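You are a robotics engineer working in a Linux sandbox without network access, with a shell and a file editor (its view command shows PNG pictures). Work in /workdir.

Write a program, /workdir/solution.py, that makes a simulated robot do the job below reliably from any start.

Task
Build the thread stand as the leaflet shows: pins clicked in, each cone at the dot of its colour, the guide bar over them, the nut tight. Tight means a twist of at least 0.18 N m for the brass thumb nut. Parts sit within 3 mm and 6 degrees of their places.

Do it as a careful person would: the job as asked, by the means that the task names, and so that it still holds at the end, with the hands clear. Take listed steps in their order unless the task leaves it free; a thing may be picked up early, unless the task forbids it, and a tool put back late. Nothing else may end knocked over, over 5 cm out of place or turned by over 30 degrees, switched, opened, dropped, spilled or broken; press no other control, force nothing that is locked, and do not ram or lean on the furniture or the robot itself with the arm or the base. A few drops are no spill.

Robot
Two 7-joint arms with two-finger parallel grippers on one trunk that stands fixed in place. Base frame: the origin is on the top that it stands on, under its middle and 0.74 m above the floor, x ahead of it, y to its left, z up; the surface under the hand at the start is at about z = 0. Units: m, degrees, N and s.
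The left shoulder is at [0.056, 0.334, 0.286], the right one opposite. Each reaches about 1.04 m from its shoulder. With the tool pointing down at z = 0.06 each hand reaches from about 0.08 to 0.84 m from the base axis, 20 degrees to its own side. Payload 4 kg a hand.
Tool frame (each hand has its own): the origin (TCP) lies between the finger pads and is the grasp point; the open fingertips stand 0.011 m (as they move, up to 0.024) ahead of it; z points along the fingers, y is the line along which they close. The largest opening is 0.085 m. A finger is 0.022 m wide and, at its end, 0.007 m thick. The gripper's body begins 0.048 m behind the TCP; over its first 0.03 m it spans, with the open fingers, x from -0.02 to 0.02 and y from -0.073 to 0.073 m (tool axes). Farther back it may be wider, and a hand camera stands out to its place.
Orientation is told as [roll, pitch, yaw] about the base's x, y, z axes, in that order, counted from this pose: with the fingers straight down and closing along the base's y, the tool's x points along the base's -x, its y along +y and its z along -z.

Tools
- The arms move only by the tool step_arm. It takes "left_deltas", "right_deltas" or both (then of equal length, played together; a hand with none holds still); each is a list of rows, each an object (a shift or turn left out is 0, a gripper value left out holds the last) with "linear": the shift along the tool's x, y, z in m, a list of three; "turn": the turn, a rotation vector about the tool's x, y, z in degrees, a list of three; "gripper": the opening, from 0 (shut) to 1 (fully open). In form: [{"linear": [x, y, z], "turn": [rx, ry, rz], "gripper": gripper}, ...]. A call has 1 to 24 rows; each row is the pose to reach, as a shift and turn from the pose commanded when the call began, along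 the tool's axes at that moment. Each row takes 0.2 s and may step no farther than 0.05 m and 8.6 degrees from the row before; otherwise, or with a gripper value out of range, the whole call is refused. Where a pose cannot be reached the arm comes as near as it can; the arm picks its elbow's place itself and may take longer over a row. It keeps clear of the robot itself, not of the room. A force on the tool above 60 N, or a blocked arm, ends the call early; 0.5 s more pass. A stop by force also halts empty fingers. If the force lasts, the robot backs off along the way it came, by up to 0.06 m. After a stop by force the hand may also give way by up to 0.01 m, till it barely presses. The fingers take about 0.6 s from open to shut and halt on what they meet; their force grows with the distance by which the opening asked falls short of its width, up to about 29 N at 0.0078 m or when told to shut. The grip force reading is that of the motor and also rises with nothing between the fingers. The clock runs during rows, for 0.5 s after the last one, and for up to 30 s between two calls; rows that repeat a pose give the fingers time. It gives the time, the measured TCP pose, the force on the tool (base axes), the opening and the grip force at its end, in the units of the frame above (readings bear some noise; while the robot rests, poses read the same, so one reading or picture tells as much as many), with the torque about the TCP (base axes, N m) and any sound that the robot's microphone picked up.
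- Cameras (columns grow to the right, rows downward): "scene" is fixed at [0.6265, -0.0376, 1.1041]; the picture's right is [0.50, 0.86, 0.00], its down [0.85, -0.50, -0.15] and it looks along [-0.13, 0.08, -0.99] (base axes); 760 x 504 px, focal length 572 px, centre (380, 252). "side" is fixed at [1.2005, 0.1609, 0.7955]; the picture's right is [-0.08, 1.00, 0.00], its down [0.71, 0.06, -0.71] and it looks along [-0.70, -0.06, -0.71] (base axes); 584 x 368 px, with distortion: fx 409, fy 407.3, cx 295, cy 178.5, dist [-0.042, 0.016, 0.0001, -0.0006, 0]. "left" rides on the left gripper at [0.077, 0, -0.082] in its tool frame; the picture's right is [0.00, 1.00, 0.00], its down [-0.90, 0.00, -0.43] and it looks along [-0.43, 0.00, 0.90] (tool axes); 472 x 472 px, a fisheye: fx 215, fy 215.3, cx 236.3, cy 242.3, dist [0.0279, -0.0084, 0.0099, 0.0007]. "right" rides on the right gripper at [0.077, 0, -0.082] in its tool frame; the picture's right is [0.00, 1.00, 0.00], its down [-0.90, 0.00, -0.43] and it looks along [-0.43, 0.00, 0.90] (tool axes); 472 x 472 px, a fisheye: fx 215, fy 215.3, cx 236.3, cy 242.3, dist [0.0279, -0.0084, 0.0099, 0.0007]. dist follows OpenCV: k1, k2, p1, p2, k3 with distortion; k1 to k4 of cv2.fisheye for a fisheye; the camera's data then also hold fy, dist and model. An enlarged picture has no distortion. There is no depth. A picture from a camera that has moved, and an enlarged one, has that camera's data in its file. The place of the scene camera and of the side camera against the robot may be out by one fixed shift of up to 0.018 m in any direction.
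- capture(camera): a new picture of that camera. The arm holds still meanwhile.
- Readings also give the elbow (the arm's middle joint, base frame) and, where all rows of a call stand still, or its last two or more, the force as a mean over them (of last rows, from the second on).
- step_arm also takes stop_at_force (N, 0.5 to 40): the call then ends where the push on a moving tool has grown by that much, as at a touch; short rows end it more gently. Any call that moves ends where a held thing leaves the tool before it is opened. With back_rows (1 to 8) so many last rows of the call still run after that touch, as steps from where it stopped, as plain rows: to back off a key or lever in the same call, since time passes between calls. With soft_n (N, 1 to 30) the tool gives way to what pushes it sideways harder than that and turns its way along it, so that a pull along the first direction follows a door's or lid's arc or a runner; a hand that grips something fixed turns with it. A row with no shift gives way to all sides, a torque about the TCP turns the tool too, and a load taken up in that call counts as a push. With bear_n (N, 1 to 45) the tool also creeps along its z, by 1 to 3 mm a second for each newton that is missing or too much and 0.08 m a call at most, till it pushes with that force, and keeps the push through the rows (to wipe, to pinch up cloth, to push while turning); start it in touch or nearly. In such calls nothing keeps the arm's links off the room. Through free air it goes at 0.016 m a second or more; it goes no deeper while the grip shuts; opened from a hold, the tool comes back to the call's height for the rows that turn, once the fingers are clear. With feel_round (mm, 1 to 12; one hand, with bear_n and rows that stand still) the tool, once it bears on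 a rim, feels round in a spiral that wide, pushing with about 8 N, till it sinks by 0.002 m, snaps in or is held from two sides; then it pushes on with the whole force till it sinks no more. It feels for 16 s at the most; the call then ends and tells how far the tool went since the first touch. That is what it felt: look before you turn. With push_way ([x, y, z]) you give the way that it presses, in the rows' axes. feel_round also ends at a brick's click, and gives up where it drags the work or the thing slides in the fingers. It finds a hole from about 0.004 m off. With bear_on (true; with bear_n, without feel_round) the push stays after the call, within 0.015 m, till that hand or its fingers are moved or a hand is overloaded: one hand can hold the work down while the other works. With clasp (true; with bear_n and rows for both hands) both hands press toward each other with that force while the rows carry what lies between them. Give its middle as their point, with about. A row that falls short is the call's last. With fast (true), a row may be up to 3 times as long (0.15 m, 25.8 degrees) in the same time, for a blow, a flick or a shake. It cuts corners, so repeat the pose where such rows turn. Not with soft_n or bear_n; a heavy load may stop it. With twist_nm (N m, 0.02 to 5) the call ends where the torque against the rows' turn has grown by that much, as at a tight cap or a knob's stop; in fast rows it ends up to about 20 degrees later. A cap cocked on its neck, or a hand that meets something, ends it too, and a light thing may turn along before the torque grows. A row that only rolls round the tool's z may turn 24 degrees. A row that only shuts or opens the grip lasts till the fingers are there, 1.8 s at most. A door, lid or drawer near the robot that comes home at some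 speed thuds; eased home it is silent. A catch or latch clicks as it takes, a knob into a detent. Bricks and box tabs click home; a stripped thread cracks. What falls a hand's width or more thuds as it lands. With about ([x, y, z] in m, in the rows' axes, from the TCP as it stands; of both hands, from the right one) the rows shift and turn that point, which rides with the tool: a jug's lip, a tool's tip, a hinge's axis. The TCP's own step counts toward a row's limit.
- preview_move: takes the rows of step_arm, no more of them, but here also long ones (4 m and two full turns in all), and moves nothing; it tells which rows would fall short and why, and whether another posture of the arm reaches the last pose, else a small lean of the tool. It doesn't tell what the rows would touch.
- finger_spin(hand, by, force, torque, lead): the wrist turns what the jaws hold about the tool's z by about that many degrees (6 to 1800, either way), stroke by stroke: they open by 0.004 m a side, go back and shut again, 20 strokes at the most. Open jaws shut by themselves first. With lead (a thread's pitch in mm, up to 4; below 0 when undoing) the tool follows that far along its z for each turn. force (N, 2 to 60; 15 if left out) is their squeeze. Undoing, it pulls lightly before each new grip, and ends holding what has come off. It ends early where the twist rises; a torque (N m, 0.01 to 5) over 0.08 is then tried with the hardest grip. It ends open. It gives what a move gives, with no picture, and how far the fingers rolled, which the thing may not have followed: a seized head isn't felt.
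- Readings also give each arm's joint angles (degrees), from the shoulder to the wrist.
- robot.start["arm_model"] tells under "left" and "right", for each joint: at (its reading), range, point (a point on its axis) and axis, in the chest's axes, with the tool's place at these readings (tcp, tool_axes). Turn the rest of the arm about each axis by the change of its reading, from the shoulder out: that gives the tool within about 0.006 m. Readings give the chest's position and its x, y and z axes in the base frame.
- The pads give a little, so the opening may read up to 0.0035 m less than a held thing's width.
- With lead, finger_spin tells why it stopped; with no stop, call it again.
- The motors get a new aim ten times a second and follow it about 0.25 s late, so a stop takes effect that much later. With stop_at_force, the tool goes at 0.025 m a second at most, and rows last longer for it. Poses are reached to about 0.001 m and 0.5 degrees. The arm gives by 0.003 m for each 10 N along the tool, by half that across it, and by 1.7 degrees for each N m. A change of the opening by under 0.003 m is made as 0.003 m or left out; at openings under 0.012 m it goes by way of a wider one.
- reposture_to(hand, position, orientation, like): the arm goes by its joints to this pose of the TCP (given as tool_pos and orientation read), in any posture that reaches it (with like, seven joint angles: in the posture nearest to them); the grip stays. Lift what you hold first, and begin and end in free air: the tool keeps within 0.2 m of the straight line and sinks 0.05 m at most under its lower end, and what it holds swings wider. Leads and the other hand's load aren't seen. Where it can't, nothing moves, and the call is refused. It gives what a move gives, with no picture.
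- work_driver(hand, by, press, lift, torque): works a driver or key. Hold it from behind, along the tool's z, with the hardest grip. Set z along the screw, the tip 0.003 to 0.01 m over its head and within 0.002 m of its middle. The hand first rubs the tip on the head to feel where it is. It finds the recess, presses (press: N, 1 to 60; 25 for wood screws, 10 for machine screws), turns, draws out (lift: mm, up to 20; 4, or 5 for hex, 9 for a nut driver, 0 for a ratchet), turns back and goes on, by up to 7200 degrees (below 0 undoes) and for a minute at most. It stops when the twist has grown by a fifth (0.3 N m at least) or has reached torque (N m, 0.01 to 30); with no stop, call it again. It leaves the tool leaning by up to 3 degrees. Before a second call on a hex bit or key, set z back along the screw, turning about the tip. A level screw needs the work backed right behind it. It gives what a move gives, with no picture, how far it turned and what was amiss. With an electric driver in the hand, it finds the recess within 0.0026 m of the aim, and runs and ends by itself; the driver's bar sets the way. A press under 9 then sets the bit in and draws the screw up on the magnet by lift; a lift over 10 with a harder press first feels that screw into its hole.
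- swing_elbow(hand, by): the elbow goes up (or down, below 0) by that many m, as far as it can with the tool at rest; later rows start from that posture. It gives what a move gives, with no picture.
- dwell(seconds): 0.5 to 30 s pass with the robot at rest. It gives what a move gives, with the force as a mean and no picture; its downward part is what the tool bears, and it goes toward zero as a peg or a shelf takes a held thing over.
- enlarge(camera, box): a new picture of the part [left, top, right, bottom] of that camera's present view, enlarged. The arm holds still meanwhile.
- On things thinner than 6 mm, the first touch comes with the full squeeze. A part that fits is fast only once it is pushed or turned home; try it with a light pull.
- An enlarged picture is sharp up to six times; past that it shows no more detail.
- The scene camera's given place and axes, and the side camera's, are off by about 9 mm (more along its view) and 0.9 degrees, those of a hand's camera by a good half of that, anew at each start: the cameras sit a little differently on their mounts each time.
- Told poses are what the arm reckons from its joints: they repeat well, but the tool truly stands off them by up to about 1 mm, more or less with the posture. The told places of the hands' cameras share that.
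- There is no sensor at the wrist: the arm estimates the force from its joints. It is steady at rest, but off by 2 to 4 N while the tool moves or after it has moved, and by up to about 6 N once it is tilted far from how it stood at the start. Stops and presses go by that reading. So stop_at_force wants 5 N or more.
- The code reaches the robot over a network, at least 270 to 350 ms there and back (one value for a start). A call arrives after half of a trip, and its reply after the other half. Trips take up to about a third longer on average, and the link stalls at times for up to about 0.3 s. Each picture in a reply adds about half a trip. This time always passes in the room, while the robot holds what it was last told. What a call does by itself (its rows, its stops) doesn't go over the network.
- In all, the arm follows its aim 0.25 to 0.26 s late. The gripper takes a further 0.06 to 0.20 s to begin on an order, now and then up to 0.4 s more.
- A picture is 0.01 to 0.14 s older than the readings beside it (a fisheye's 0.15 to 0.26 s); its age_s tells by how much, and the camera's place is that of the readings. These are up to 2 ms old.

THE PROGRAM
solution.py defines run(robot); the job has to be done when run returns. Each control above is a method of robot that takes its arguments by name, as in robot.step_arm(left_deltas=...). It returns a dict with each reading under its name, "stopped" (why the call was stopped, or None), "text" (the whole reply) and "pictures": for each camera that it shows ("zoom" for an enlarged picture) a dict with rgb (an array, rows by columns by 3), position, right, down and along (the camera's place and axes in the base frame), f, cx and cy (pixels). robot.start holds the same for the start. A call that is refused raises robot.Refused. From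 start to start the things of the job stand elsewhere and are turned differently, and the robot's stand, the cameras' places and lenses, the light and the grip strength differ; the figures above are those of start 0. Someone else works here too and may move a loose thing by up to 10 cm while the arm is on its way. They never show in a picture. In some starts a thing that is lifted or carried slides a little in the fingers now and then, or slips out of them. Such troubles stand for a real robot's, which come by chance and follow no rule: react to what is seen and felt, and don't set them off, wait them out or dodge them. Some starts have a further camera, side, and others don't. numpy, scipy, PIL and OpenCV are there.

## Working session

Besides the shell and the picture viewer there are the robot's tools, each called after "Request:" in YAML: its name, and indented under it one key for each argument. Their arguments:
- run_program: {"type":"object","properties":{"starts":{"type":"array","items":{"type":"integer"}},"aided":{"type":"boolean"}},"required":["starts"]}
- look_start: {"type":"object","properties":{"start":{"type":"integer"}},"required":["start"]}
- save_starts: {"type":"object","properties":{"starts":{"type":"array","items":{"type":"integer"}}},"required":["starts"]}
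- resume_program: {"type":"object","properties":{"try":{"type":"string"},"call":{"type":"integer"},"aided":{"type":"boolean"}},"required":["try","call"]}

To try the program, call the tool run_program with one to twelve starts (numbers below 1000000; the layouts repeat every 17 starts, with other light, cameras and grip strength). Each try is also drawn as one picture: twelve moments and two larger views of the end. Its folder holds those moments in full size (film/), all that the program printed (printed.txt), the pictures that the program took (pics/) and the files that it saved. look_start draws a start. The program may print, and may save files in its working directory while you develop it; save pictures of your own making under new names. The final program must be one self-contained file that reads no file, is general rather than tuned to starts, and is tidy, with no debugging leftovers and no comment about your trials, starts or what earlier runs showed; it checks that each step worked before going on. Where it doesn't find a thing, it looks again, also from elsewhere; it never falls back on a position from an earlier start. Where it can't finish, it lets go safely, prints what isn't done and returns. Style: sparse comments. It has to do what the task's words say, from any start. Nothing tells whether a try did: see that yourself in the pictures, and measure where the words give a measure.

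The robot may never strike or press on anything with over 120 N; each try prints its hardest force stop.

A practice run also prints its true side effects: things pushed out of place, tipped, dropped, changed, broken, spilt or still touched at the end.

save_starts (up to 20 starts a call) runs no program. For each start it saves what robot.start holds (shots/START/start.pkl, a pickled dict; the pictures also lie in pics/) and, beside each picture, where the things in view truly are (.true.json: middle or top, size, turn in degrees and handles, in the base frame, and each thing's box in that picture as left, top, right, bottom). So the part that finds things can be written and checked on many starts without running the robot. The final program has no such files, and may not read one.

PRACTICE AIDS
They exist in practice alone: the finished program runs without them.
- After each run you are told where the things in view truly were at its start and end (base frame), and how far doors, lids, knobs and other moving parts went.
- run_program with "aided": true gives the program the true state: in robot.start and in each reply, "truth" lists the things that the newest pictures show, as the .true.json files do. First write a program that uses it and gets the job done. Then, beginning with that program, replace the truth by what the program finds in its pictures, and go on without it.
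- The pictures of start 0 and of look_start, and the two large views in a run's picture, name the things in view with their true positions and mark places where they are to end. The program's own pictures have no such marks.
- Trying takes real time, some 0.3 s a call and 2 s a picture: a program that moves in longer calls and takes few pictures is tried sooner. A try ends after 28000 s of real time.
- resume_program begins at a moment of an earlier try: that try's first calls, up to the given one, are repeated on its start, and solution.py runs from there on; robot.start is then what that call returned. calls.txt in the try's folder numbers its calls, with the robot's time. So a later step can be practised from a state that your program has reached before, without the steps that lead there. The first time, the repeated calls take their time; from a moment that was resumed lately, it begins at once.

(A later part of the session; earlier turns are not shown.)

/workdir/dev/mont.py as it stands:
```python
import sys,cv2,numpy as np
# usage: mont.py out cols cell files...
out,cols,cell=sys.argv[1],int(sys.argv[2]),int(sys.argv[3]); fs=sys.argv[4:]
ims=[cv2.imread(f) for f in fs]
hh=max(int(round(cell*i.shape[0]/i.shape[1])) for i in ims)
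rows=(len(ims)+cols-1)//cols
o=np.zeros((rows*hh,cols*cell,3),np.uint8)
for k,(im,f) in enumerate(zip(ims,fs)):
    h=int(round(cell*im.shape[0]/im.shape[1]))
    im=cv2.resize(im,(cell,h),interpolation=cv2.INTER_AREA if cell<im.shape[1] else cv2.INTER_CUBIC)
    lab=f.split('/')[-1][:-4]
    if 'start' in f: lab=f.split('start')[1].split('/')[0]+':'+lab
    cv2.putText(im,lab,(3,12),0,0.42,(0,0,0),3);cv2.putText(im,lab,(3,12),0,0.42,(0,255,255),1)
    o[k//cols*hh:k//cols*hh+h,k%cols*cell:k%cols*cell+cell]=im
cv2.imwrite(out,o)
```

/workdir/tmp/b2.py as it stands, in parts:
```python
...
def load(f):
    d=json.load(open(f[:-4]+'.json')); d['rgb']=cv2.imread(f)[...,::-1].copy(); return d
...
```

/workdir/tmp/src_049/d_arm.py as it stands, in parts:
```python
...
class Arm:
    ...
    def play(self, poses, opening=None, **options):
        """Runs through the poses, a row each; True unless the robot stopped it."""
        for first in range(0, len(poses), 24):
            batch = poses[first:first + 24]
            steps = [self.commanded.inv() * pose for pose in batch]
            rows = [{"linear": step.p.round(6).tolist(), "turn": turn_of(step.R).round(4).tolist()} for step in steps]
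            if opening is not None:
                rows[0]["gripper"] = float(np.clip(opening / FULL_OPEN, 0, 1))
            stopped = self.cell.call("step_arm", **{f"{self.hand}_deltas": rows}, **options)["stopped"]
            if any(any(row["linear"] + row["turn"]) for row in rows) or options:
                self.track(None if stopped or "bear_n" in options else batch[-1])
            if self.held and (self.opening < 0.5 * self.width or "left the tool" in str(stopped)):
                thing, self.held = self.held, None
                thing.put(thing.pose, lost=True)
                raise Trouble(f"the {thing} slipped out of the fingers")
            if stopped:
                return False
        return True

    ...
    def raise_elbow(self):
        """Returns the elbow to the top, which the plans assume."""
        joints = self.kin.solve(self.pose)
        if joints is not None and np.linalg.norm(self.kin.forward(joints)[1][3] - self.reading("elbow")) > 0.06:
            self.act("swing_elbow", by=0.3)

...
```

Request:
run_program:
  starts: [93,94,95,96,97,98,99,100,101,102,103,104]

```text
start 93: the program ran to its end; ended at 833 s after 324 calls; force stops 0; side effects: none; picture: runs/049_start93/film.png
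truly, at the start (base frame, m): thread stand base middle [0.363, 0.103, 0.024], turned -45.0 degrees; cone holder middle [0.692, 0.162, 0.025], turned 7.0 degrees; red thread cone middle [0.72, 0.298, 0.053], turned 18.0 degrees; cone holder middle [0.39, 0.272, 0.025], turned 31.0 degrees; yellow thread cone middle [0.481, 0.219, 0.053], turned -100.0 degrees; cone holder middle [0.565, 0.375, 0.025], turned 65.0 degrees; blue thread cone middle [0.583, 0.147, 0.053], turned -139.0 degrees; square mast middle [0.372, -0.085, 0.127], turned 53.0 degrees; thread guide bar middle [0.148, -0.013, 0.019], turned 37.0 degrees; spool pin middle [0.284, -0.203, 0.051], turned 53.0 degrees; spool pin middle [0.312, -0.165, 0.051], turned 53.0 degrees; spool pin middle [0.34, -0.128, 0.051], turned 53.0 degrees; brass thumb nut middle [0.517, -0.015, 0.008], turned 26.0 degrees; black thread cone middle [0.612, 0.279, 0.053], turned 45.0 degrees; thread stand leaflet middle [0.368, 0.511, 0.133], turned 41.0 degrees; pin block middle [0.329, -0.143, 0.013], turned 53.0 degrees
truly, at the end (base frame, m): thread stand base middle [0.363, 0.103, 0.024], turned -45.0 degrees; cone holder middle [0.404, 0.034, 0.045], turned -158.0 degrees; red thread cone middle [0.294, 0.145, 0.078], turned -148.0 degrees; cone holder middle [0.35, 0.089, 0.045], turned -63.0 degrees; yellow thread cone middle [0.35, 0.09, 0.078], turned -26.0 degrees; cone holder middle [0.295, 0.145, 0.045], turned -100.0 degrees; blue thread cone middle [0.404, 0.034, 0.078], turned 95.0 degrees; square mast middle [0.395, 0.135, 0.143], turned 44.0 degrees; thread guide bar middle [0.373, 0.114, 0.25], turned -47.0 degrees; spool pin middle [0.295, 0.145, 0.051], turned 55.0 degrees; spool pin middle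 [0.35, 0.09, 0.051], turned -106.0 degrees; spool pin middle [0.404, 0.034, 0.051], turned -25.0 degrees; brass thumb nut middle [0.395, 0.134, 0.263], turned 43.0 degrees; thread stand leaflet middle [0.368, 0.511, 0.133], turned 41.0 degrees
Trouble with the red cone: the red cone is not between the fingers.

start 94: the program ran to its end; ended at 855 s after 334 calls; force stops 0; side effects: none; picture: runs/049_start94/film.png
truly, at the start (base frame, m): thread stand base middle [0.398, 0.223, 0.024], turned -63.0 degrees; cone holder middle [0.545, 0.07, 0.025], turned -19.0 degrees; red thread cone middle [0.758, 0.435, 0.053], turned 50.0 degrees; cone holder middle [0.595, 0.156, 0.025], turned -8.0 degrees; yellow thread cone middle [0.585, 0.444, 0.053], turned 149.0 degrees; cone holder middle [0.781, 0.308, 0.025], turned -15.0 degrees; blue thread cone middle [0.555, 0.285, 0.053], turned -38.0 degrees; square mast middle [0.339, -0.048, 0.127], turned 37.0 degrees; thread guide bar middle [0.194, 0.079, 0.019], turned 53.0 degrees; spool pin middle [0.222, -0.136, 0.051], turned 37.0 degrees; spool pin middle [0.259, -0.108, 0.051], turned 37.0 degrees; spool pin middle [0.297, -0.08, 0.051], turned 37.0 degrees; brass thumb nut middle [0.51, -0.001, 0.008], turned -35.0 degrees; pin block middle [0.282, -0.091, 0.013], turned 37.0 degrees; black thread cone middle [0.612, 0.35, 0.053], turned 45.0 degrees; thread stand leaflet middle [0.36, 0.58, 0.133], turned 39.0 degrees
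truly, at the end (base frame, m): thread stand base middle [0.398, 0.223, 0.024], turned -63.0 degrees; cone holder middle [0.346, 0.284, 0.045], turned -22.0 degrees; red thread cone middle [0.347, 0.284, 0.078], turned -94.0 degrees; cone holder middle [0.381, 0.215, 0.045], turned 9.0 degrees; yellow thread cone middle [0.382, 0.214, 0.078], turned -174.0 degrees; cone holder middle [0.416, 0.145, 0.045], turned 60.0 degrees; blue thread cone middle [0.416, 0.145, 0.078], turned -161.0 degrees; square mast middle [0.439, 0.244, 0.143], turned 27.0 degrees; thread guide bar middle [0.412, 0.231, 0.25], turned -64.0 degrees; spool pin middle [0.346, 0.284, 0.051], turned 17.0 degrees; spool pin middle [0.381, 0.215, 0.051], turned 76.0 degrees; spool pin middle [0.416, 0.145, 0.052], turned 76.0 degrees; brass thumb nut middle [0.438, 0.244, 0.262], turned -34.0 degrees; thread stand leaflet middle [0.36, 0.58, 0.133], turned 39.0 degrees
Trouble with the nut: the nut is not between the fingers.

start 95: the program ran to its end; ended at 981 s after 343 calls; force stops 0; side effects: none; picture: runs/049_start95/film.png
truly, at the start (base frame, m): thread stand base middle [0.374, 0.206, 0.024], turned 108.0 degrees; cone holder middle [0.687, 0.266, 0.025], turned -63.0 degrees; red thread cone middle [0.688, 0.479, 0.053], turned -152.0 degrees; cone holder middle [0.518, 0.05, 0.025], turned -36.0 degrees; yellow thread cone middle [0.529, 0.409, 0.053], turned -102.0 degrees; cone holder middle [0.789, 0.45, 0.025], turned -36.0 degrees; blue thread cone middle [0.602, 0.221, 0.053], turned 62.0 degrees; square mast middle [0.345, -0.056, 0.127], turned 63.0 degrees; thread guide bar middle [0.129, 0.11, 0.019], turned 58.0 degrees; spool pin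 middle [0.277, -0.187, 0.051], turned 63.0 degrees; spool pin middle [0.299, -0.145, 0.051], turned 63.0 degrees; spool pin middle [0.321, -0.103, 0.051], turned 63.0 degrees; brass thumb nut middle [0.444, 0.014, 0.008], turned 25.0 degrees; pin block middle [0.312, -0.12, 0.013], turned 63.0 degrees; thread stand leaflet middle [0.339, 0.557, 0.133], turned 42.0 degrees; black thread cone middle [0.612, 0.35, 0.053], turned 45.0 degrees
truly, at the end (base frame, m): thread stand base middle [0.374, 0.206, 0.024], turned 108.0 degrees; cone holder middle [0.367, 0.286, 0.045], turned -55.0 degrees; red thread cone middle [0.416, 0.137, 0.078], turned 52.0 degrees; cone holder middle [0.417, 0.137, 0.045], turned 131.0 degrees; yellow thread cone middle [0.392, 0.211, 0.078], turned -34.0 degrees; cone holder middle [0.392, 0.211, 0.045], turned 94.0 degrees; blue thread cone middle [0.368, 0.285, 0.078], turned 151.0 degrees; square mast middle [0.331, 0.191, 0.143], turned -163.0 degrees; thread guide bar middle [0.359, 0.199, 0.25], turned 106.0 degrees; spool pin middle [0.417, 0.138, 0.051], turned -172.0 degrees; spool pin middle [0.392, 0.212, 0.051], turned -126.0 degrees; spool pin middle [0.367, 0.286, 0.051], turned -142.0 degrees; brass thumb nut middle [0.331, 0.191, 0.262], turned -166.0 degrees; thread stand leaflet middle [0.339, 0.557, 0.133], turned 42.0 degrees

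start 96: the program ran to its end; ended at 893 s after 375 calls; force stops 0; side effects: none; picture: runs/049_start96/film.png
truly, at the start (base frame, m): thread stand base middle [0.362, 0.141, 0.024], turned 41.0 degrees; cone holder middle [0.268, 0.24, 0.025], turned -13.0 degrees; red thread cone middle [0.564, 0.49, 0.053], turned -37.0 degrees; cone holder middle [0.489, 0.066, 0.025], turned 178.0 degrees; yellow thread cone middle [0.462, 0.419, 0.053], turned 4.0 degrees; cone holder middle [0.684, 0.402, 0.025], turned 114.0 degrees; blue thread cone middle [0.558, 0.214, 0.053], turned 13.0 degrees; square mast middle [0.302, -0.089, 0.127], turned 33.0 degrees; thread guide bar middle [0.116, -0.041, 0.019], turned 45.0 degrees; spool pin middle [0.178, -0.169, 0.051], turned 33.0 degrees; spool pin middle [0.218, -0.144, 0.051], turned 33.0 degrees; spool pin middle [0.257, -0.118, 0.051], turned 33.0 degrees; brass thumb nut middle [0.396, 0.013, 0.008], turned -126.0 degrees; black thread cone middle [0.541, 0.35, 0.053], turned 45.0 degrees; pin block middle [0.241, -0.128, 0.013], turned 33.0 degrees; thread stand leaflet middle [0.32, 0.548, 0.133], turned 47.0 degrees
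truly, at the end (base frame, m): thread stand base middle [0.362, 0.141, 0.024], turned 41.0 degrees; cone holder middle [0.433, 0.177, 0.045], turned -51.0 degrees; red thread cone middle [0.317, 0.074, 0.078], turned 24.0 degrees; cone holder middle [0.317, 0.074, 0.045], turned -81.0 degrees; yellow thread cone middle [0.375, 0.126, 0.078], turned 5.0 degrees; cone holder middle [0.375, 0.126, 0.045], turned 136.0 degrees; blue thread cone middle [0.433, 0.177, 0.078], turned 34.0 degrees; square mast middle [0.332, 0.175, 0.143], turned 130.0 degrees; thread guide bar middle [0.351, 0.152, 0.25], turned 40.0 degrees; spool pin middle [0.316, 0.075, 0.051], turned -159.0 degrees; spool pin middle [0.375, 0.126, 0.051], turned -179.0 degrees; spool pin middle [0.433, 0.178, 0.052], turned 160.0 degrees; brass thumb nut middle [0.332, 0.174, 0.263], turned 0.0 degrees; thread stand leaflet middle [0.32, 0.548, 0.133], turned 47.0 degrees

start 97: the program ran to its end; ended at 812 s after 327 calls; force stops 0; side effects: none; picture: runs/049_start97/film.png
truly, at the start (base frame, m): thread stand base middle [0.399, 0.164, 0.024], turned 52.0 degrees; cone holder middle [0.564, 0.107, 0.025], turned -21.0 degrees; red thread cone middle [0.743, 0.487, 0.053], turned -156.0 degrees; cone holder middle [0.275, 0.307, 0.025], turned -48.0 degrees; yellow thread cone middle [0.459, 0.412, 0.053], turned -69.0 degrees; cone holder middle [0.682, 0.28, 0.025], turned -18.0 degrees; blue thread cone middle [0.631, 0.162, 0.053], turned 129.0 degrees; square mast middle [0.339, -0.098, 0.127], turned 34.0 degrees; thread guide bar middle [0.164, 0.059, 0.019], turned 47.0 degrees; spool pin middle [0.217, -0.18, 0.051], turned 34.0 degrees; spool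 pin middle [0.256, -0.154, 0.051], turned 34.0 degrees; spool pin middle [0.295, -0.127, 0.051], turned 34.0 degrees; brass thumb nut middle [0.516, 0.016, 0.008], turned 66.0 degrees; black thread cone middle [0.612, 0.35, 0.053], turned 45.0 degrees; pin block middle [0.279, -0.138, 0.013], turned 34.0 degrees; wooden rest middle [0.17, 0.053, 0.007], turned 47.0 degrees
truly, at the end (base frame, m): thread stand base middle [0.399, 0.164, 0.024], turned 52.0 degrees; cone holder middle [0.367, 0.091, 0.045], turned -149.0 degrees; red thread cone middle [0.367, 0.092, 0.078], turned -85.0 degrees; cone holder middle [0.463, 0.214, 0.045], turned -76.0 degrees; yellow thread cone middle [0.415, 0.152, 0.078], turned -58.0 degrees; cone holder middle [0.415, 0.153, 0.045], turned -167.0 degrees; blue thread cone middle [0.463, 0.213, 0.078], turned -179.0 degrees; square mast middle [0.363, 0.193, 0.143], turned 140.0 degrees; thread guide bar middle [0.386, 0.174, 0.25], turned 49.0 degrees; spool pin middle [0.366, 0.091, 0.051], turned 153.0 degrees; spool pin middle [0.414, 0.153, 0.051], turned -68.0 degrees; spool pin middle [0.463, 0.214, 0.051], turned 150.0 degrees; brass thumb nut middle [0.363, 0.193, 0.262], turned 161.0 degrees; thread stand leaflet middle [0.319, 0.564, 0.133], turned 45.0 degrees

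start 98: the program ran to its end; ended at 1023 s after 402 calls; force stops 0; side effects: none; picture: runs/049_start98/film.png
truly, at the start (base frame, m): thread stand base middle [0.411, 0.148, 0.024], turned 45.0 degrees; cone holder middle [0.274, 0.221, 0.025], turned -65.0 degrees; red thread cone middle [0.708, 0.53, 0.053], turned -59.0 degrees; cone holder middle [0.698, 0.409, 0.025], turned 146.0 degrees; yellow thread cone middle [0.488, 0.361, 0.053], turned -73.0 degrees; cone holder middle [0.682, 0.255, 0.025], turned -42.0 degrees; blue thread cone middle [0.56, 0.281, 0.053], turned -62.0 degrees; square mast middle [0.307, -0.067, 0.127], turned 61.0 degrees; thread guide bar middle [0.133, 0.125, 0.019], turned 13.0 degrees; spool pin middle [0.236, -0.195, 0.051], turned 61.0 degrees; spool pin middle [0.259, -0.154, 0.051], turned 61.0 degrees; spool pin middle [0.282, -0.113, 0.051], turned 61.0 degrees; brass thumb nut middle [0.519, 0.08, 0.008], turned -27.0 degrees; pin block middle [0.273, -0.13, 0.013], turned 61.0 degrees; thread stand leaflet middle [0.355, 0.541, 0.133], turned 50.0 degrees; black thread cone middle [0.612, 0.35, 0.053], turned 45.0 degrees
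truly, at the end (base frame, m): thread stand base middle [0.411, 0.148, 0.024], turned 45.0 degrees; cone holder middle [0.37, 0.079, 0.045], turned -65.0 degrees; red thread cone middle [0.37, 0.08, 0.078], turned 146.0 degrees; cone holder middle [0.48, 0.19, 0.045], turned 31.0 degrees; yellow thread cone middle [0.425, 0.135, 0.078], turned 72.0 degrees; cone holder middle [0.425, 0.135, 0.045], turned 2.0 degrees; blue thread cone middle [0.48, 0.19, 0.078], turned -20.0 degrees; square mast middle [0.379, 0.18, 0.143], turned 134.0 degrees; thread guide bar middle [0.399, 0.158, 0.25], turned 43.0 degrees; spool pin middle [0.369, 0.079, 0.051], turned 153.0 degrees; spool pin middle [0.424, 0.134, 0.051], turned -85.0 degrees; spool pin middle [0.479, 0.189, 0.051], turned 49.0 degrees; brass thumb nut middle [0.379, 0.18, 0.262], turned 60.0 degrees; thread stand leaflet middle [0.355, 0.541, 0.133], turned 50.0 degrees
Trouble with the cone holder: the cone holder slipped out of the fingers.

start 99: the program ran to its end; ended at 807 s after 315 calls; force stops 0; side effects: none; picture: runs/049_start99/film.png
truly, at the start (base frame, m): thread stand base middle [0.335, 0.125, 0.024], turned -36.0 degrees; cone holder middle [0.369, 0.274, 0.025], turned 138.0 degrees; red thread cone middle [0.664, 0.448, 0.053], turned -11.0 degrees; cone holder middle [0.729, 0.261, 0.025], turned 141.0 degrees; yellow thread cone middle [0.529, 0.398, 0.053], turned 16.0 degrees; cone holder middle [0.784, 0.383, 0.025], turned 155.0 degrees; blue thread cone middle [0.52, 0.279, 0.053], turned 48.0 degrees; square mast middle [0.328, -0.068, 0.127], turned 60.0 degrees; thread guide bar middle [0.184, -0.042, 0.019], turned 43.0 degrees; spool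 pin middle [0.253, -0.195, 0.051], turned 60.0 degrees; spool pin middle [0.277, -0.154, 0.051], turned 60.0 degrees; spool pin middle [0.301, -0.114, 0.051], turned 60.0 degrees; brass thumb nut middle [0.449, -0.052, 0.008], turned 43.0 degrees; black thread cone middle [0.612, 0.35, 0.053], turned 45.0 degrees; thread stand leaflet middle [0.339, 0.568, 0.133], turned 38.0 degrees; pin block middle [0.291, -0.13, 0.013], turned 60.0 degrees
truly, at the end (base frame, m): thread stand base middle [0.335, 0.125, 0.024], turned -36.0 degrees; cone holder middle [0.261, 0.155, 0.045], turned 102.0 degrees; red thread cone middle [0.262, 0.155, 0.078], turned 93.0 degrees; cone holder middle [0.324, 0.109, 0.045], turned -155.0 degrees; yellow thread cone middle [0.325, 0.109, 0.078], turned 20.0 degrees; cone holder middle [0.387, 0.064, 0.045], turned -119.0 degrees; blue thread cone middle [0.387, 0.063, 0.078], turned 12.0 degrees; square mast middle [0.362, 0.162, 0.143], turned 53.0 degrees; thread guide bar middle [0.343, 0.138, 0.25], turned -38.0 degrees; spool pin middle [0.261, 0.155, 0.051], turned -156.0 degrees; spool pin middle [0.324, 0.109, 0.051], turned 104.0 degrees; spool pin middle [0.387, 0.064, 0.051], turned -97.0 degrees; brass thumb nut middle [0.362, 0.161, 0.263], turned 69.0 degrees; thread stand leaflet middle [0.339, 0.568, 0.133], turned 38.0 degrees

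start 100: the program ran to its end; ended at 1029 s after 404 calls; force stops 0; side effects: none; picture: runs/049_start100/film.png
truly, at the start (base frame, m): thread stand base middle [0.384, 0.2, 0.024], turned -72.0 degrees; cone holder middle [0.465, 0.008, 0.025], turned 119.0 degrees; red thread cone middle [0.724, 0.428, 0.053], turned -23.0 degrees; cone holder middle [0.788, 0.328, 0.025], turned -106.0 degrees; yellow thread cone middle [0.439, 0.384, 0.053], turned 171.0 degrees; cone holder middle [0.609, 0.463, 0.025], turned -40.0 degrees; blue thread cone middle [0.581, 0.239, 0.053], turned 21.0 degrees; square mast middle [0.381, -0.069, 0.127], turned 55.0 degrees; thread guide bar middle [0.191, -0.032, 0.019], turned 65.0 degrees; spool pin middle [0.296, -0.188, 0.051], turned 55.0 degrees; spool pin middle [0.323, -0.15, 0.051], turned 55.0 degrees; spool pin middle [0.351, -0.112, 0.051], turned 55.0 degrees; brass thumb nut middle [0.566, 0.072, 0.008], turned 141.0 degrees; black thread cone middle [0.612, 0.35, 0.053], turned 45.0 degrees; thread stand leaflet middle [0.287, 0.509, 0.133], turned 40.0 degrees; pin block middle [0.34, -0.127, 0.013], turned 55.0 degrees
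truly, at the end (base frame, m): thread stand base middle [0.384, 0.2, 0.024], turned -72.0 degrees; cone holder middle [0.342, 0.268, 0.045], turned -114.0 degrees; red thread cone middle [0.34, 0.268, 0.078], turned 119.0 degrees; cone holder middle [0.389, 0.12, 0.045], turned -24.0 degrees; yellow thread cone middle [0.366, 0.193, 0.078], turned 179.0 degrees; cone holder middle [0.366, 0.194, 0.045], turned 87.0 degrees; blue thread cone middle [0.388, 0.119, 0.078], turned -35.0 degrees; square mast middle [0.426, 0.214, 0.143], turned 18.0 degrees; thread guide bar middle [0.396, 0.205, 0.25], turned -74.0 degrees; spool pin middle [0.342, 0.268, 0.051], turned 88.0 degrees; spool pin middle [0.365, 0.194, 0.051], turned -129.0 degrees; spool pin middle [0.389, 0.12, 0.051], turned -171.0 degrees; brass thumb nut middle [0.425, 0.213, 0.263], turned 133.0 degrees; thread stand leaflet middle [0.287, 0.509, 0.133], turned 40.0 degrees
Trouble with the red cone: the red cone can't be made out in the hand.
Trouble with the red cone: the red cone can't be made out in the hand.
Trouble with the red cone: the left arm did not get there.
Trouble with the red cone: the red cone can't be made out in the hand.
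Trouble with the red cone: the left arm did not get there.
Trouble with the red cone: the red cone slipped out of the fingers.
Trouble with the blue cone: the blue cone slipped out of the fingers.

start 101: the program ran to its end; ended at 879 s after 365 calls; force stops 0; side effects: none; picture: runs/049_start101/film.png
truly, at the start (base frame, m): thread stand base middle [0.519, 0.063, 0.024], turned 132.0 degrees; cone holder middle [0.748, 0.2, 0.025], turned -109.0 degrees; red thread cone middle [0.597, 0.427, 0.053], turned -180.0 degrees; cone holder middle [0.786, 0.361, 0.025], turned -128.0 degrees; yellow thread cone middle [0.554, 0.34, 0.053], turned -49.0 degrees; cone holder middle [0.428, 0.317, 0.025], turned -174.0 degrees; blue thread cone middle [0.612, 0.244, 0.053], turned -138.0 degrees; square mast middle [0.377, -0.101, 0.127], turned 32.0 degrees; thread guide bar middle [0.237, 0.053, 0.019], turned 38.0 degrees; spool pin middle [0.252, -0.178, 0.051], turned 32.0 degrees; spool pin middle [0.292, -0.154, 0.051], turned 32.0 degrees; spool pin middle [0.332, -0.129, 0.051], turned 32.0 degrees; brass thumb nut middle [0.489, -0.063, 0.008], turned 98.0 degrees; pin block middle [0.316, -0.139, 0.013], turned 32.0 degrees; wooden rest middle [0.242, 0.047, 0.007], turned 38.0 degrees; thread stand leaflet middle [0.387, 0.535, 0.133], turned 53.0 degrees
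truly, at the end (base frame, m): thread stand base middle [0.519, 0.063, 0.024], turned 132.0 degrees; cone holder middle [0.534, 0.076, 0.045], turned 24.0 degrees; red thread cone middle [0.585, 0.017, 0.078], turned 133.0 degrees; cone holder middle [0.482, 0.133, 0.045], turned 125.0 degrees; yellow thread cone middle [0.534, 0.076, 0.078], turned 127.0 degrees; cone holder middle [0.586, 0.017, 0.045], turned -84.0 degrees; blue thread cone middle [0.483, 0.133, 0.078], turned -25.0 degrees; square mast middle [0.485, 0.032, 0.143], turned -140.0 degrees; thread guide bar middle [0.508, 0.051, 0.25], turned 129.0 degrees; spool pin middle [0.586, 0.018, 0.051], turned -118.0 degrees; spool pin middle [0.534, 0.076, 0.051], turned -98.0 degrees; spool pin middle [0.482, 0.134, 0.051], turned -131.0 degrees; brass thumb nut middle [0.485, 0.032, 0.262], turned -96.0 degrees; thread stand leaflet middle [0.387, 0.535, 0.133], turned 53.0 degrees

start 102: the program ran to its end; ended at 1165 s after 500 calls; force stops 0; side effects: none; picture: runs/049_start102/film.png
truly, at the start (base frame, m): thread stand base middle [0.371, 0.191, 0.024], turned 160.0 degrees; cone holder middle [0.467, -0.033, 0.025], turned -41.0 degrees; red thread cone middle [0.694, 0.425, 0.053], turned 64.0 degrees; cone holder middle [0.687, 0.234, 0.025], turned 174.0 degrees; yellow thread cone middle [0.424, 0.378, 0.053], turned 50.0 degrees; cone holder middle [0.791, 0.291, 0.025], turned 64.0 degrees; blue thread cone middle [0.536, 0.278, 0.053], turned 39.0 degrees; square mast middle [0.363, -0.12, 0.127], turned 40.0 degrees; thread guide bar middle [0.224, -0.007, 0.019], turned 55.0 degrees; spool pin middle [0.25, -0.215, 0.051], turned 40.0 degrees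; spool pin middle [0.286, -0.185, 0.051], turned 40.0 degrees; spool pin middle [0.322, -0.154, 0.051], turned 40.0 degrees; brass thumb nut middle [0.414, -0.073, 0.008], turned -39.0 degrees; black thread cone middle [0.612, 0.35, 0.053], turned 45.0 degrees; pin block middle [0.308, -0.167, 0.013], turned 40.0 degrees; thread stand leaflet middle [0.345, 0.538, 0.133], turned 42.0 degrees
truly, at the end (base frame, m): thread stand base middle [0.371, 0.191, 0.024], turned 160.0 degrees; cone holder middle [0.467, -0.033, 0.025], turned -41.0 degrees; red thread cone middle [0.694, 0.425, 0.053], turned 64.0 degrees; cone holder middle [0.687, 0.234, 0.025], turned 174.0 degrees; yellow thread cone middle [0.424, 0.378, 0.053], turned 50.0 degrees; cone holder middle [0.791, 0.291, 0.025], turned 64.0 degrees; blue thread cone middle [0.536, 0.278, 0.053], turned 39.0 degrees; square mast middle [0.363, -0.121, 0.127], turned 40.0 degrees; thread guide bar middle [0.224, -0.007, 0.019], turned 55.0 degrees; spool pin middle [0.451, 0.182, 0.051], turned -99.0 degrees; spool pin middle [0.378, 0.209, 0.051], turned -60.0 degrees; spool pin middle [0.33, 0.273, 0.025], turned 163.0 degrees; brass thumb nut middle [0.414, -0.073, 0.008], turned -39.0 degrees; thread stand leaflet middle [0.345, 0.538, 0.133], turned 42.0 degrees
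Trouble with the pin: the pin is not in its seat.
Trouble with the pin: the pin slipped out of the fingers.
Trouble with the pin: the pin is nowhere to be seen.
Trouble with the pin: the pin can't be made out in the hand.
Trouble with the pin: the pin slipped out of the fingers.
Trouble with the pin: the pin is not in its seat.
Trouble with the pin: the pin slipped out of the fingers.
Trouble with the pin: the pin could not be made out.
Not finished: the pin could not be fitted.
Not done: pin, cone holder, cone holder, cone holder, red cone, yellow cone, blue cone, mast, guide bar, nut

start 103: the program ran to its end; ended at 808 s after 324 calls; force stops 0; side effects: none; picture: runs/049_start103/film.png
truly, at the start (base frame, m): thread stand base middle [0.389, 0.134, 0.024], turned 84.0 degrees; cone holder middle [0.463, 0.331, 0.025], turned 140.0 degrees; red thread cone middle [0.74, 0.349, 0.053], turned 170.0 degrees; cone holder middle [0.637, 0.154, 0.025], turned -40.0 degrees; yellow thread cone middle [0.518, 0.406, 0.053], turned 102.0 degrees; cone holder middle [0.766, 0.234, 0.025], turned -13.0 degrees; blue thread cone middle [0.552, 0.233, 0.053], turned 32.0 degrees; square mast middle [0.377, -0.115, 0.127], turned 49.0 degrees; thread guide bar middle [0.228, -0.069, 0.019], turned 63.0 degrees; spool pin middle [0.281, -0.226, 0.051], turned 49.0 degrees; spool pin middle [0.311, -0.191, 0.051], turned 49.0 degrees; spool pin middle [0.342, -0.155, 0.051], turned 49.0 degrees; brass thumb nut middle [0.45, -0.043, 0.008], turned 149.0 degrees; black thread cone middle [0.647, 0.315, 0.053], turned 45.0 degrees; thread stand leaflet middle [0.391, 0.544, 0.133], turned 49.0 degrees; pin block middle [0.33, -0.169, 0.013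], turned 49.0 degrees
truly, at the end (base frame, m): thread stand base middle [0.389, 0.134, 0.024], turned 84.0 degrees; cone holder middle [0.4, 0.055, 0.045], turned 144.0 degrees; red thread cone middle [0.4, 0.055, 0.078], turned -26.0 degrees; cone holder middle [0.408, 0.132, 0.045], turned -75.0 degrees; yellow thread cone middle [0.408, 0.132, 0.078], turned -74.0 degrees; cone holder middle [0.416, 0.21, 0.045], turned -129.0 degrees; blue thread cone middle [0.416, 0.209, 0.078], turned 96.0 degrees; square mast middle [0.343, 0.139, 0.143], turned 174.0 degrees; thread guide bar middle [0.373, 0.135, 0.25], turned 83.0 degrees; spool pin middle [0.4, 0.054, 0.051], turned -176.0 degrees; spool pin middle [0.407, 0.132, 0.051], turned 24.0 degrees; spool pin middle [0.415, 0.21, 0.051], turned -136.0 degrees; brass thumb nut middle [0.343, 0.139, 0.262], turned -64.0 degrees; thread stand leaflet middle [0.391, 0.544, 0.133], turned 49.0 degrees

start 104: the program ran to its end; ended at 850 s after 346 calls; force stops 0; side effects: none; picture: runs/049_start104/film.png
truly, at the start (base frame, m): thread stand base middle [0.325, 0.105, 0.024], turned 54.0 degrees; cone holder middle [0.618, 0.068, 0.025], turned 175.0 degrees; red thread cone middle [0.747, 0.415, 0.053], turned -89.0 degrees; cone holder middle [0.841, 0.362, 0.025], turned 17.0 degrees; yellow thread cone middle [0.499, 0.266, 0.053], turned -73.0 degrees; cone holder middle [0.673, 0.221, 0.025], turned 99.0 degrees; blue thread cone middle [0.54, 0.011, 0.053], turned 141.0 degrees; square mast middle [0.418, -0.099, 0.127], turned 33.0 degrees; thread guide bar middle [0.129, -0.071, 0.019], turned 46.0 degrees; spool pin middle [0.295, -0.179, 0.051], turned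 33.0 degrees; spool pin middle [0.334, -0.154, 0.051], turned 33.0 degrees; spool pin middle [0.374, -0.128, 0.051], turned 33.0 degrees; brass thumb nut middle [0.488, -0.041, 0.008], turned 140.0 degrees; pin block middle [0.358, -0.139, 0.013], turned 33.0 degrees; black thread cone middle [0.612, 0.279, 0.053], turned 45.0 degrees; thread stand leaflet middle [0.364, 0.5, 0.133], turned 42.0 degrees
truly, at the end (base frame, m): thread stand base middle [0.325, 0.105, 0.024], turned 54.0 degrees; cone holder middle [0.34, 0.093, 0.045], turned -152.0 degrees; red thread cone middle [0.295, 0.03, 0.078], turned 4.0 degrees; cone holder middle [0.386, 0.157, 0.045], turned -129.0 degrees; yellow thread cone middle [0.34, 0.093, 0.078], turned -38.0 degrees; cone holder middle [0.295, 0.03, 0.045], turned 84.0 degrees; blue thread cone middle [0.386, 0.156, 0.078], turned -165.0 degrees; square mast middle [0.288, 0.131, 0.143], turned 144.0 degrees; thread guide bar middle [0.312, 0.113, 0.25], turned 53.0 degrees; spool pin middle [0.295, 0.03, 0.051], turned -6.0 degrees; spool pin middle [0.34, 0.094, 0.051], turned -6.0 degrees; spool pin middle [0.386, 0.157, 0.051], turned 115.0 degrees; brass thumb nut middle [0.288, 0.131, 0.263], turned -80.0 degrees; thread stand leaflet middle [0.364, 0.5, 0.133], turned 42.0 degrees
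Trouble with the cone holder: the cone holder slipped out of the fingers.
```

```bash
cd /workdir; ls runs/049_start102 runs/049_start102/film; ls runs/049_start102/pics | grep png | tr '\n' ' '; cat runs/049_start102/printed.txt; cmp solution.py runs/049_start102/solution.py && echo same
```

```text
runs/049_start102:
calls.txt
film
film.png
pics
printed.txt
solution.py

runs/049_start102/film:
00_0s.png
01_60s.png
02_90s.png
03_139s.png
04_208s.png
05_287s.png
06_364s.png
07_503s.png
08_701s.png
09_914s.png
10_1016s.png
11_1165s.png
000_left.png 000_right.png 000_scene.png 000_side.png 006_zoom.png 007_zoom.png 009_zoom.png 012_zoom.png 015_zoom.png 018_zoom.png 023_zoom.png 028_zoom.png 031_zoom.png 033_zoom.png 036_zoom.png 041_zoom.png 042_zoom.png 046_zoom.png 055_zoom.png 056_zoom.png 066_zoom.png 073_zoom.png 079_zoom.png 080_zoom.png 084_zoom.png 092_zoom.png 093_zoom.png 100_zoom.png 107_zoom.png 111_zoom.png 112_zoom.png 116_zoom.png 122_zoom.png 123_zoom.png 125_zoom.png 126_zoom.png 137_zoom.png 144_zoom.png 152_zoom.png 154_zoom.png 155_zoom.png 161_zoom.png 162_zoom.png 170_zoom.png 177_zoom.png 182_zoom.png 192_zoom.png 213_zoom.png 216_zoom.png 224_zoom.png 226_zoom.png 230_zoom.png 237_zoom.png 241_zoom.png 244_zoom.png 246_zoom.png 250_zoom.png 252_zoom.png 254_zoom.png 257_zoom.png 261_zoom.png 267_zoom.png 268_zoom.png 272_zoom.png 273_zoom.png 277_zoom.png 278_zoom.png 279_zoom.png 280_zoom.png 281_zoom.png 282_zoom.png 283_zoom.png 286_zoom.png 288_zoom.png 291_zoom.png 293_zoom.png 295_zoom.png 297_zoom.png 302_zoom.png 304_zoom.png 314_zoom.png 319_zoom.png 327_zoom.png 332_zoom.png 338_zoom.png 352_zoom.png 369_zoom.png 376_zoom.png 387_zoom.png 392_zoom.png 408_zoom.png 410_zoom.png 416_zoom.png 426_zoom.png 427_zoom.png 437_zoom.png 464_zoom.png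 472_zoom.png 478_zoom.png 479_zoom.png 484_zoom.png 485_zoom.png 491_zoom.png 498_zoom.png 508_zoom.png 515_zoom.png 525_zoom.png 530_zoom.png 535_zoom.png 538_zoom.png 544_zoom.png 549_zoom.png Trouble with the pin: the pin is not in its seat.
Trouble with the pin: the pin slipped out of the fingers.
Trouble with the pin: the pin is nowhere to be seen.
Trouble with the pin: the pin can't be made out in the hand.
Trouble with the pin: the pin slipped out of the fingers.
Trouble with the pin: the pin is not in its seat.
Trouble with the pin: the pin slipped out of the fingers.
Trouble with the pin: the pin could not be made out.
Not finished: the pin could not be fitted.
Not done: pin, cone holder, cone holder, cone holder, red cone, yellow cone, blue cone, mast, guide bar, nut
same
```

View /workdir/runs/049_start102/film.png

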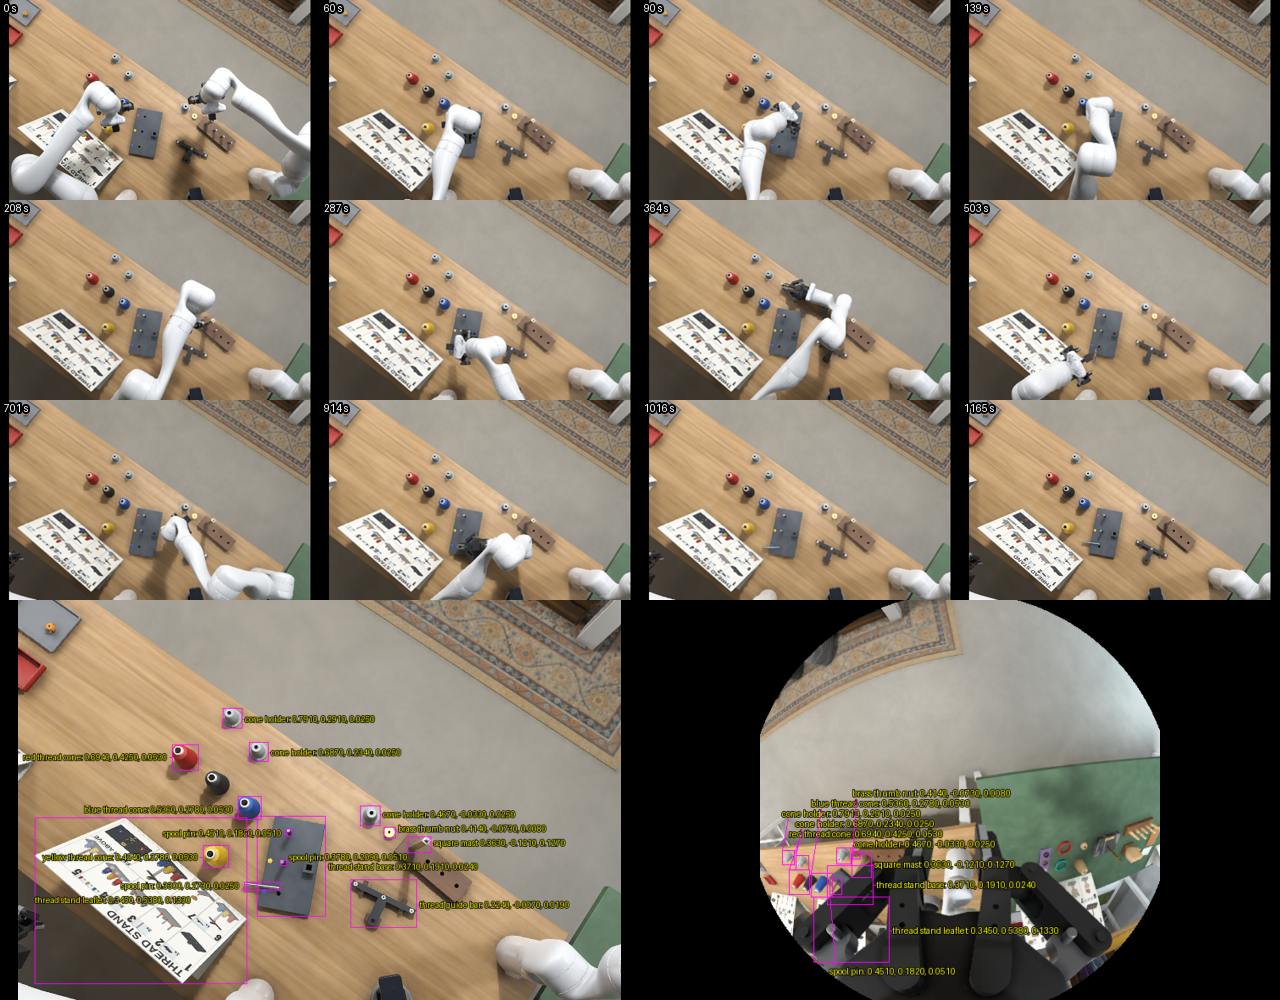

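```bash
cd /workdir && P=runs/049_start102/pics; python3 dev/mont.py tmp/m.jpg 7 190 $(for n in 107 111 112 116 122 123 125 126 137 144 152 154 155 161 162 170 177 182 192 213 216 224 226 230 237 241 244 246; do echo $P/${n}_zoom.png; done); python3 dev/mont.py tmp/m2.jpg 7 190 $(for n in 302 304 314 319 327 332 338 352 369 376 387 392 408 410 416 426 427 437 464 472 478 479 484 485 491 498 508 515 525 530 535 538 544 549; do echo $P/${n}_zoom.png; done); awk '{print $1,$2,$4}' runs/049_start102/calls.txt | sed -n 95,235p | tr '\n' ';' | sed 's/step_arm/s/g; s/enlarge/E/g; s/swing_elbow/sw/g'
```

```text
95 222.7 s;96 228.8 s;97 230.9 s;98 231.3 E;99 232.8 E;100 235.2 s;101 235.5 E;102 236.8 E;103 238.3 s;104 240.0 s;105 241.2 s;106 242.9 s;107 243.9 s;108 245.3 s;109 247.1 s;110 248.1 s;111 249.2 s;112 249.6 E;113 251.8 s;114 253.2 s;115 254.6 s;116 257.0 s;117 258.7 s;118 259.0 E;119 261.1 s;120 266.1 s;121 267.1 s;122 269.2 s;123 271.1 s;124 272.2 s;125 272.6 E;126 277.2 s;127 277.6 E;128 278.3 E;129 284.7 s;130 286.7 s;131 290.9 sw;132 292.0 s;133 292.3 E;134 292.9 E;135 294.3 s;136 295.9 s;137 297.0 s;138 302.7 s;139 306.7 sw;140 307.8 s;141 308.1 E;142 317.8 s;143 325.4 reposture_to;144 329.7 s;145 331.2 sw;146 332.3 s;147 332.6 E;148 334.0 s;149 337.4 s;150 339.1 s;151 340.8 s;152 341.2 E;153 344.5 s;154 346.4 s;155 348.2 s;156 350.4 s;157 352.2 s;158 354.1 s;159 355.9 s;160 357.1 s;161 357.5 E;162 359.7 s;163 361.8 s;164 364.2 s;165 365.7 s;166 367.4 s;167 370.1 s;168 371.9 s;169 373.8 s;170 376.4 s;171 378.7 sw;172 380.6 s;173 382.0 sw;174 383.8 s;175 385.2 sw;176 387.0 s;177 388.7 s;178 390.1 sw;179 391.2 s;180 391.5 E;181 392.9 s;182 396.5 s;183 396.9 E;184 398.8 s;185 400.2 s;186 404.9 s;187 406.4 s;188 408.3 s;189 410.7 s;190 411.1 E;191 416.2 s;192 416.6 E;193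 420.4 s;194 421.6 sw;195 422.6 s;196 423.0 E;197 426.8 s;198 430.8 reposture_to;199 436.5 s;200 438.4 sw;201 439.4 s;202 439.8 E;203 444.9 s;204 447.1 sw;205 448.2 s;206 448.5 E;207 451.4 s;208 451.7 E;209 457.4 s;210 457.7 E;211 463.3 s;212 464.9 sw;213 466.0 s;214 466.3 E;215 469.2 s;216 469.6 E;217 473.2 s;218 473.6 E;219 477.0 s;220 477.4 E;221 483.5 s;222 485.5 sw;223 486.6 s;224 486.8 E;225 490.4 s;226 496.8 reposture_to;227 501.6 s;228 502.7 s;229 503.1 E;230 504.3 E;231 513.5 s;232 516.9 sw;233 517.9 s;234 518.2 E;235 519.6 E;
```

View /workdir/tmp/m.jpg

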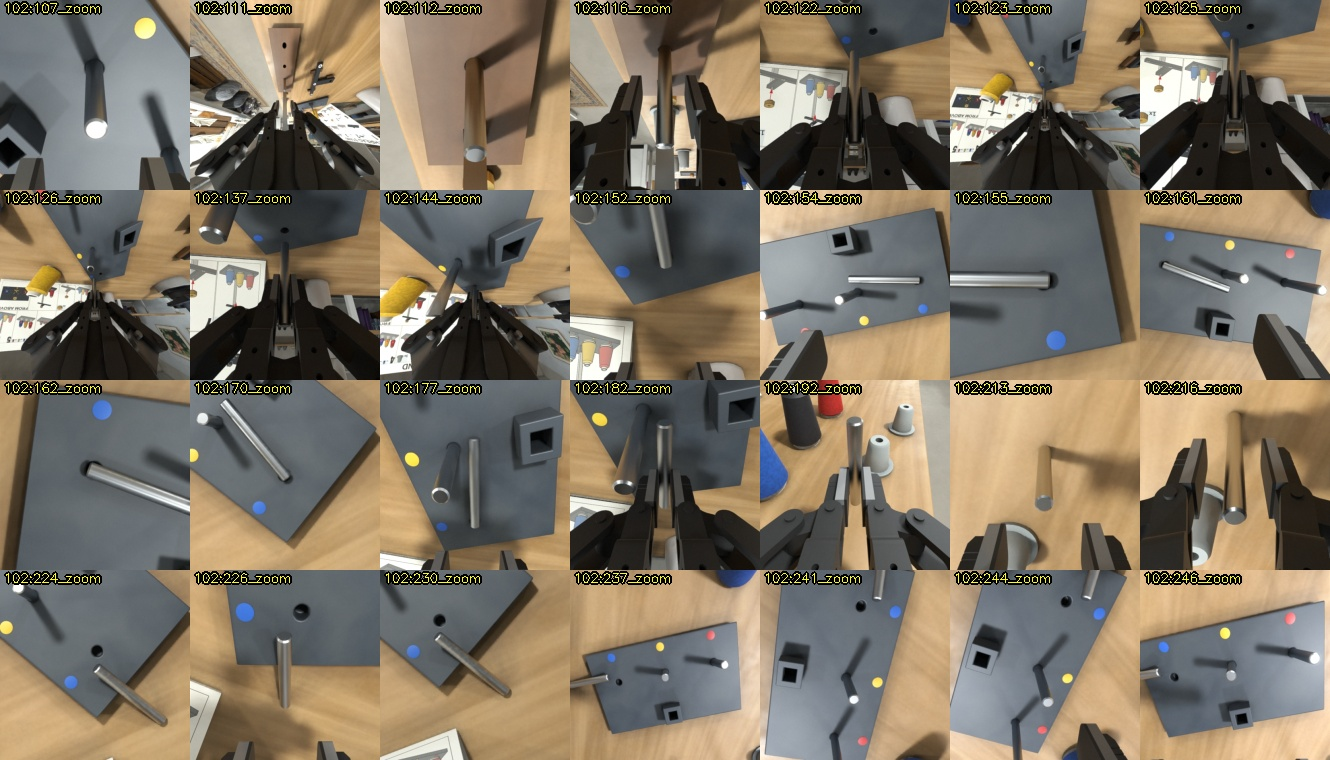

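View /workdir/tmp/m2.jpg

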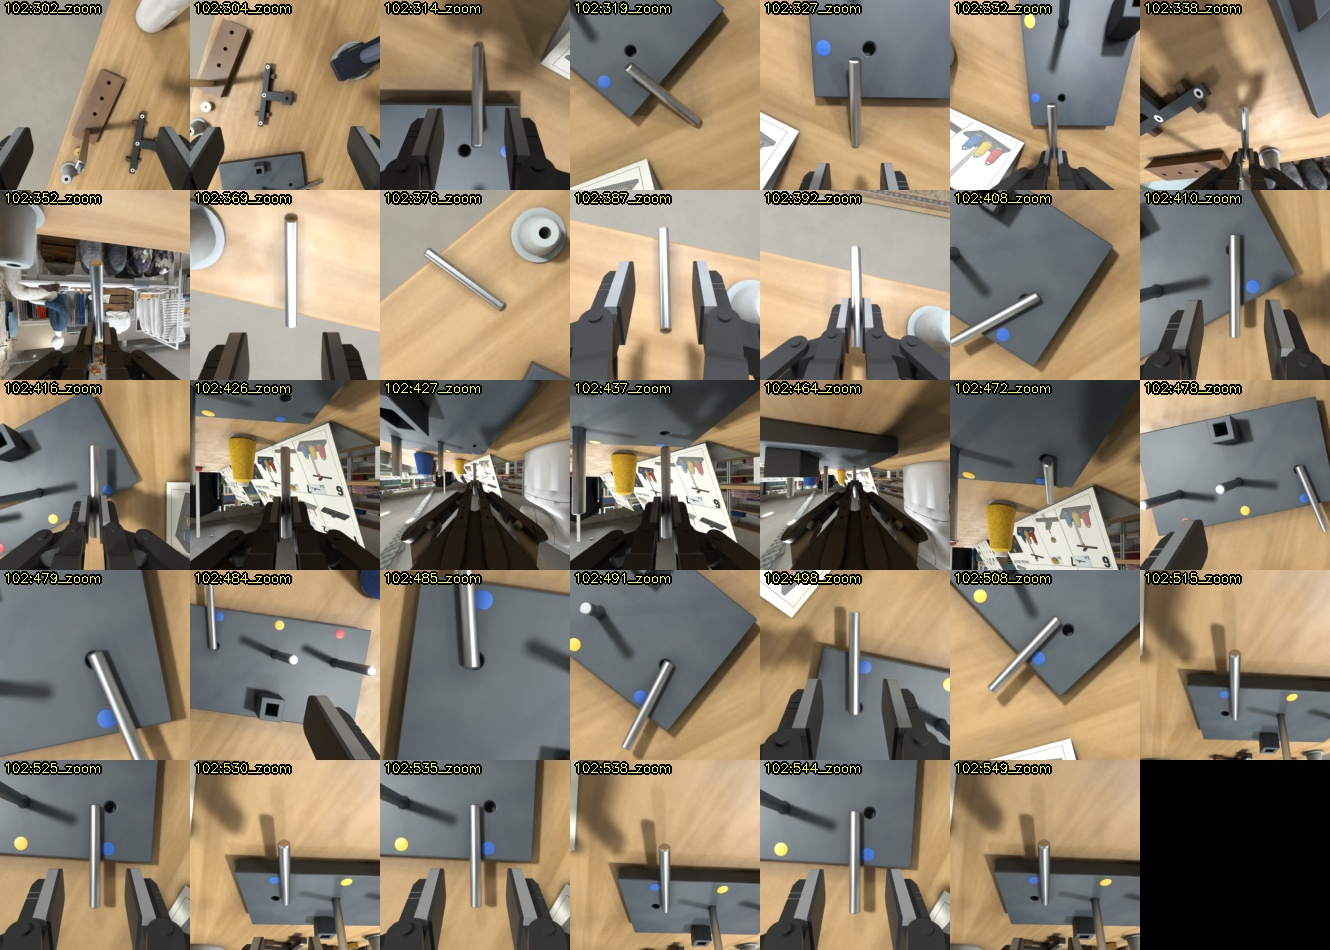

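```bash
cd /workdir && P=runs/049_start102/pics; python3 dev/mont.py tmp/m.jpg 3 440 $(for n in 116 122 125 126 137 144; do echo $P/${n}_zoom.png; done); for n in 084 092 093 116 122 123 125 126 137 144; do python3 -c "
import json;d=json.load(open('$P/${n}_zoom.json'));print($((10#$n)),d['position'],d['along'],d['right'],round(d['f']))"; done; sed -n 55,120p runs/049_start102/calls.txt | awk '{print $1,$2,$4}' | tr '\n' ';'
```

```text
84 [0.2297, -0.2335, 0.1551] [0.3277, 0.2772, -0.9033] [-0.6437, 0.7653, 0.0014] 526
92 [0.3452, 0.264, 0.2094] [0.2198, -0.375, -0.9006] [0.8615, 0.5078, -0.0012] 435
93 [0.3452, 0.264, 0.2093] [0.2197, -0.3749, -0.9007] [0.8615, 0.5078, -0.0012] 352
116 [0.2441, -0.2215, 0.1155] [0.5891, 0.4934, -0.6399] [-0.6454, 0.7638, -0.0053] 420
122 [0.4002, 0.1856, 0.1697] [-0.5929, 0.4965, -0.6339] [-0.639, -0.7692, -0.0048] 338
123 [0.4002, 0.1856, 0.1697] [-0.593, 0.4966, -0.6339] [-0.639, -0.7692, -0.0047] 110
125 [0.4069, 0.1794, 0.149] [-0.6295, 0.5192, -0.5781] [-0.6399, -0.7684, 0.0065] 296
126 [0.407, 0.1794, 0.1491] [-0.6294, 0.5191, -0.5783] [-0.6399, -0.7684, 0.0065] 110
137 [0.3906, 0.1634, 0.1271] [-0.6583, 0.5487, -0.5154] [-0.6395, -0.7688, -0.0016] 302
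144 [0.3916, 0.1623, 0.0954] [-0.6238, 0.5205, -0.5831] [-0.6405, -0.7679, -0.0002] 110
55 143.2 step_arm;56 144.2 step_arm;57 144.5 enlarge;58 151.2 step_arm;59 155.3 step_arm;60 156.7 swing_elbow;61 157.8 step_arm;62 158.1 enlarge;63 158.8 enlarge;64 160.2 step_arm;65 163.8 step_arm;66 164.1 enlarge;67 165.8 step_arm;68 167.3 step_arm;69 173.5 step_arm;70 179.2 step_arm;71 180.7 swing_elbow;72 181.7 step_arm;73 182.0 enlarge;74 183.4 enlarge;75 184.6 step_arm;76 186.5 step_arm;77 187.7 step_arm;78 189.8 step_arm;79 191.5 step_arm;80 192.0 enlarge;81 194.0 step_arm;82 195.0 step_arm;83 197.0 step_arm;84 198.7 step_arm;85 199.8 step_arm;86 200.1 enlarge;87 207.7 step_arm;88 213.1 step_arm;89 213.4 enlarge;90 214.1 enlarge;91 215.5 step_arm;92 219.1 step_arm;93 219.4 enlarge;94 221.2 step_arm;95 222.7 step_arm;96 228.8 step_arm;97 230.9 step_arm;98 231.3 enlarge;99 232.8 enlarge;100 235.2 step_arm;101 235.5 enlarge;102 236.8 enlarge;103 238.3 step_arm;104 240.0 step_arm;105 241.2 step_arm;106 242.9 step_arm;107 243.9 step_arm;108 245.3 step_arm;109 247.1 step_arm;110 248.1 step_arm;111 249.2 step_arm;112 249.6 enlarge;113 251.8 step_arm;114 253.2 step_arm;115 254.6 step_arm;116 257.0 step_arm;117 258.7 step_arm;118 259.0 enlarge;119 261.1 step_arm;120 266.1 step_arm;
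```

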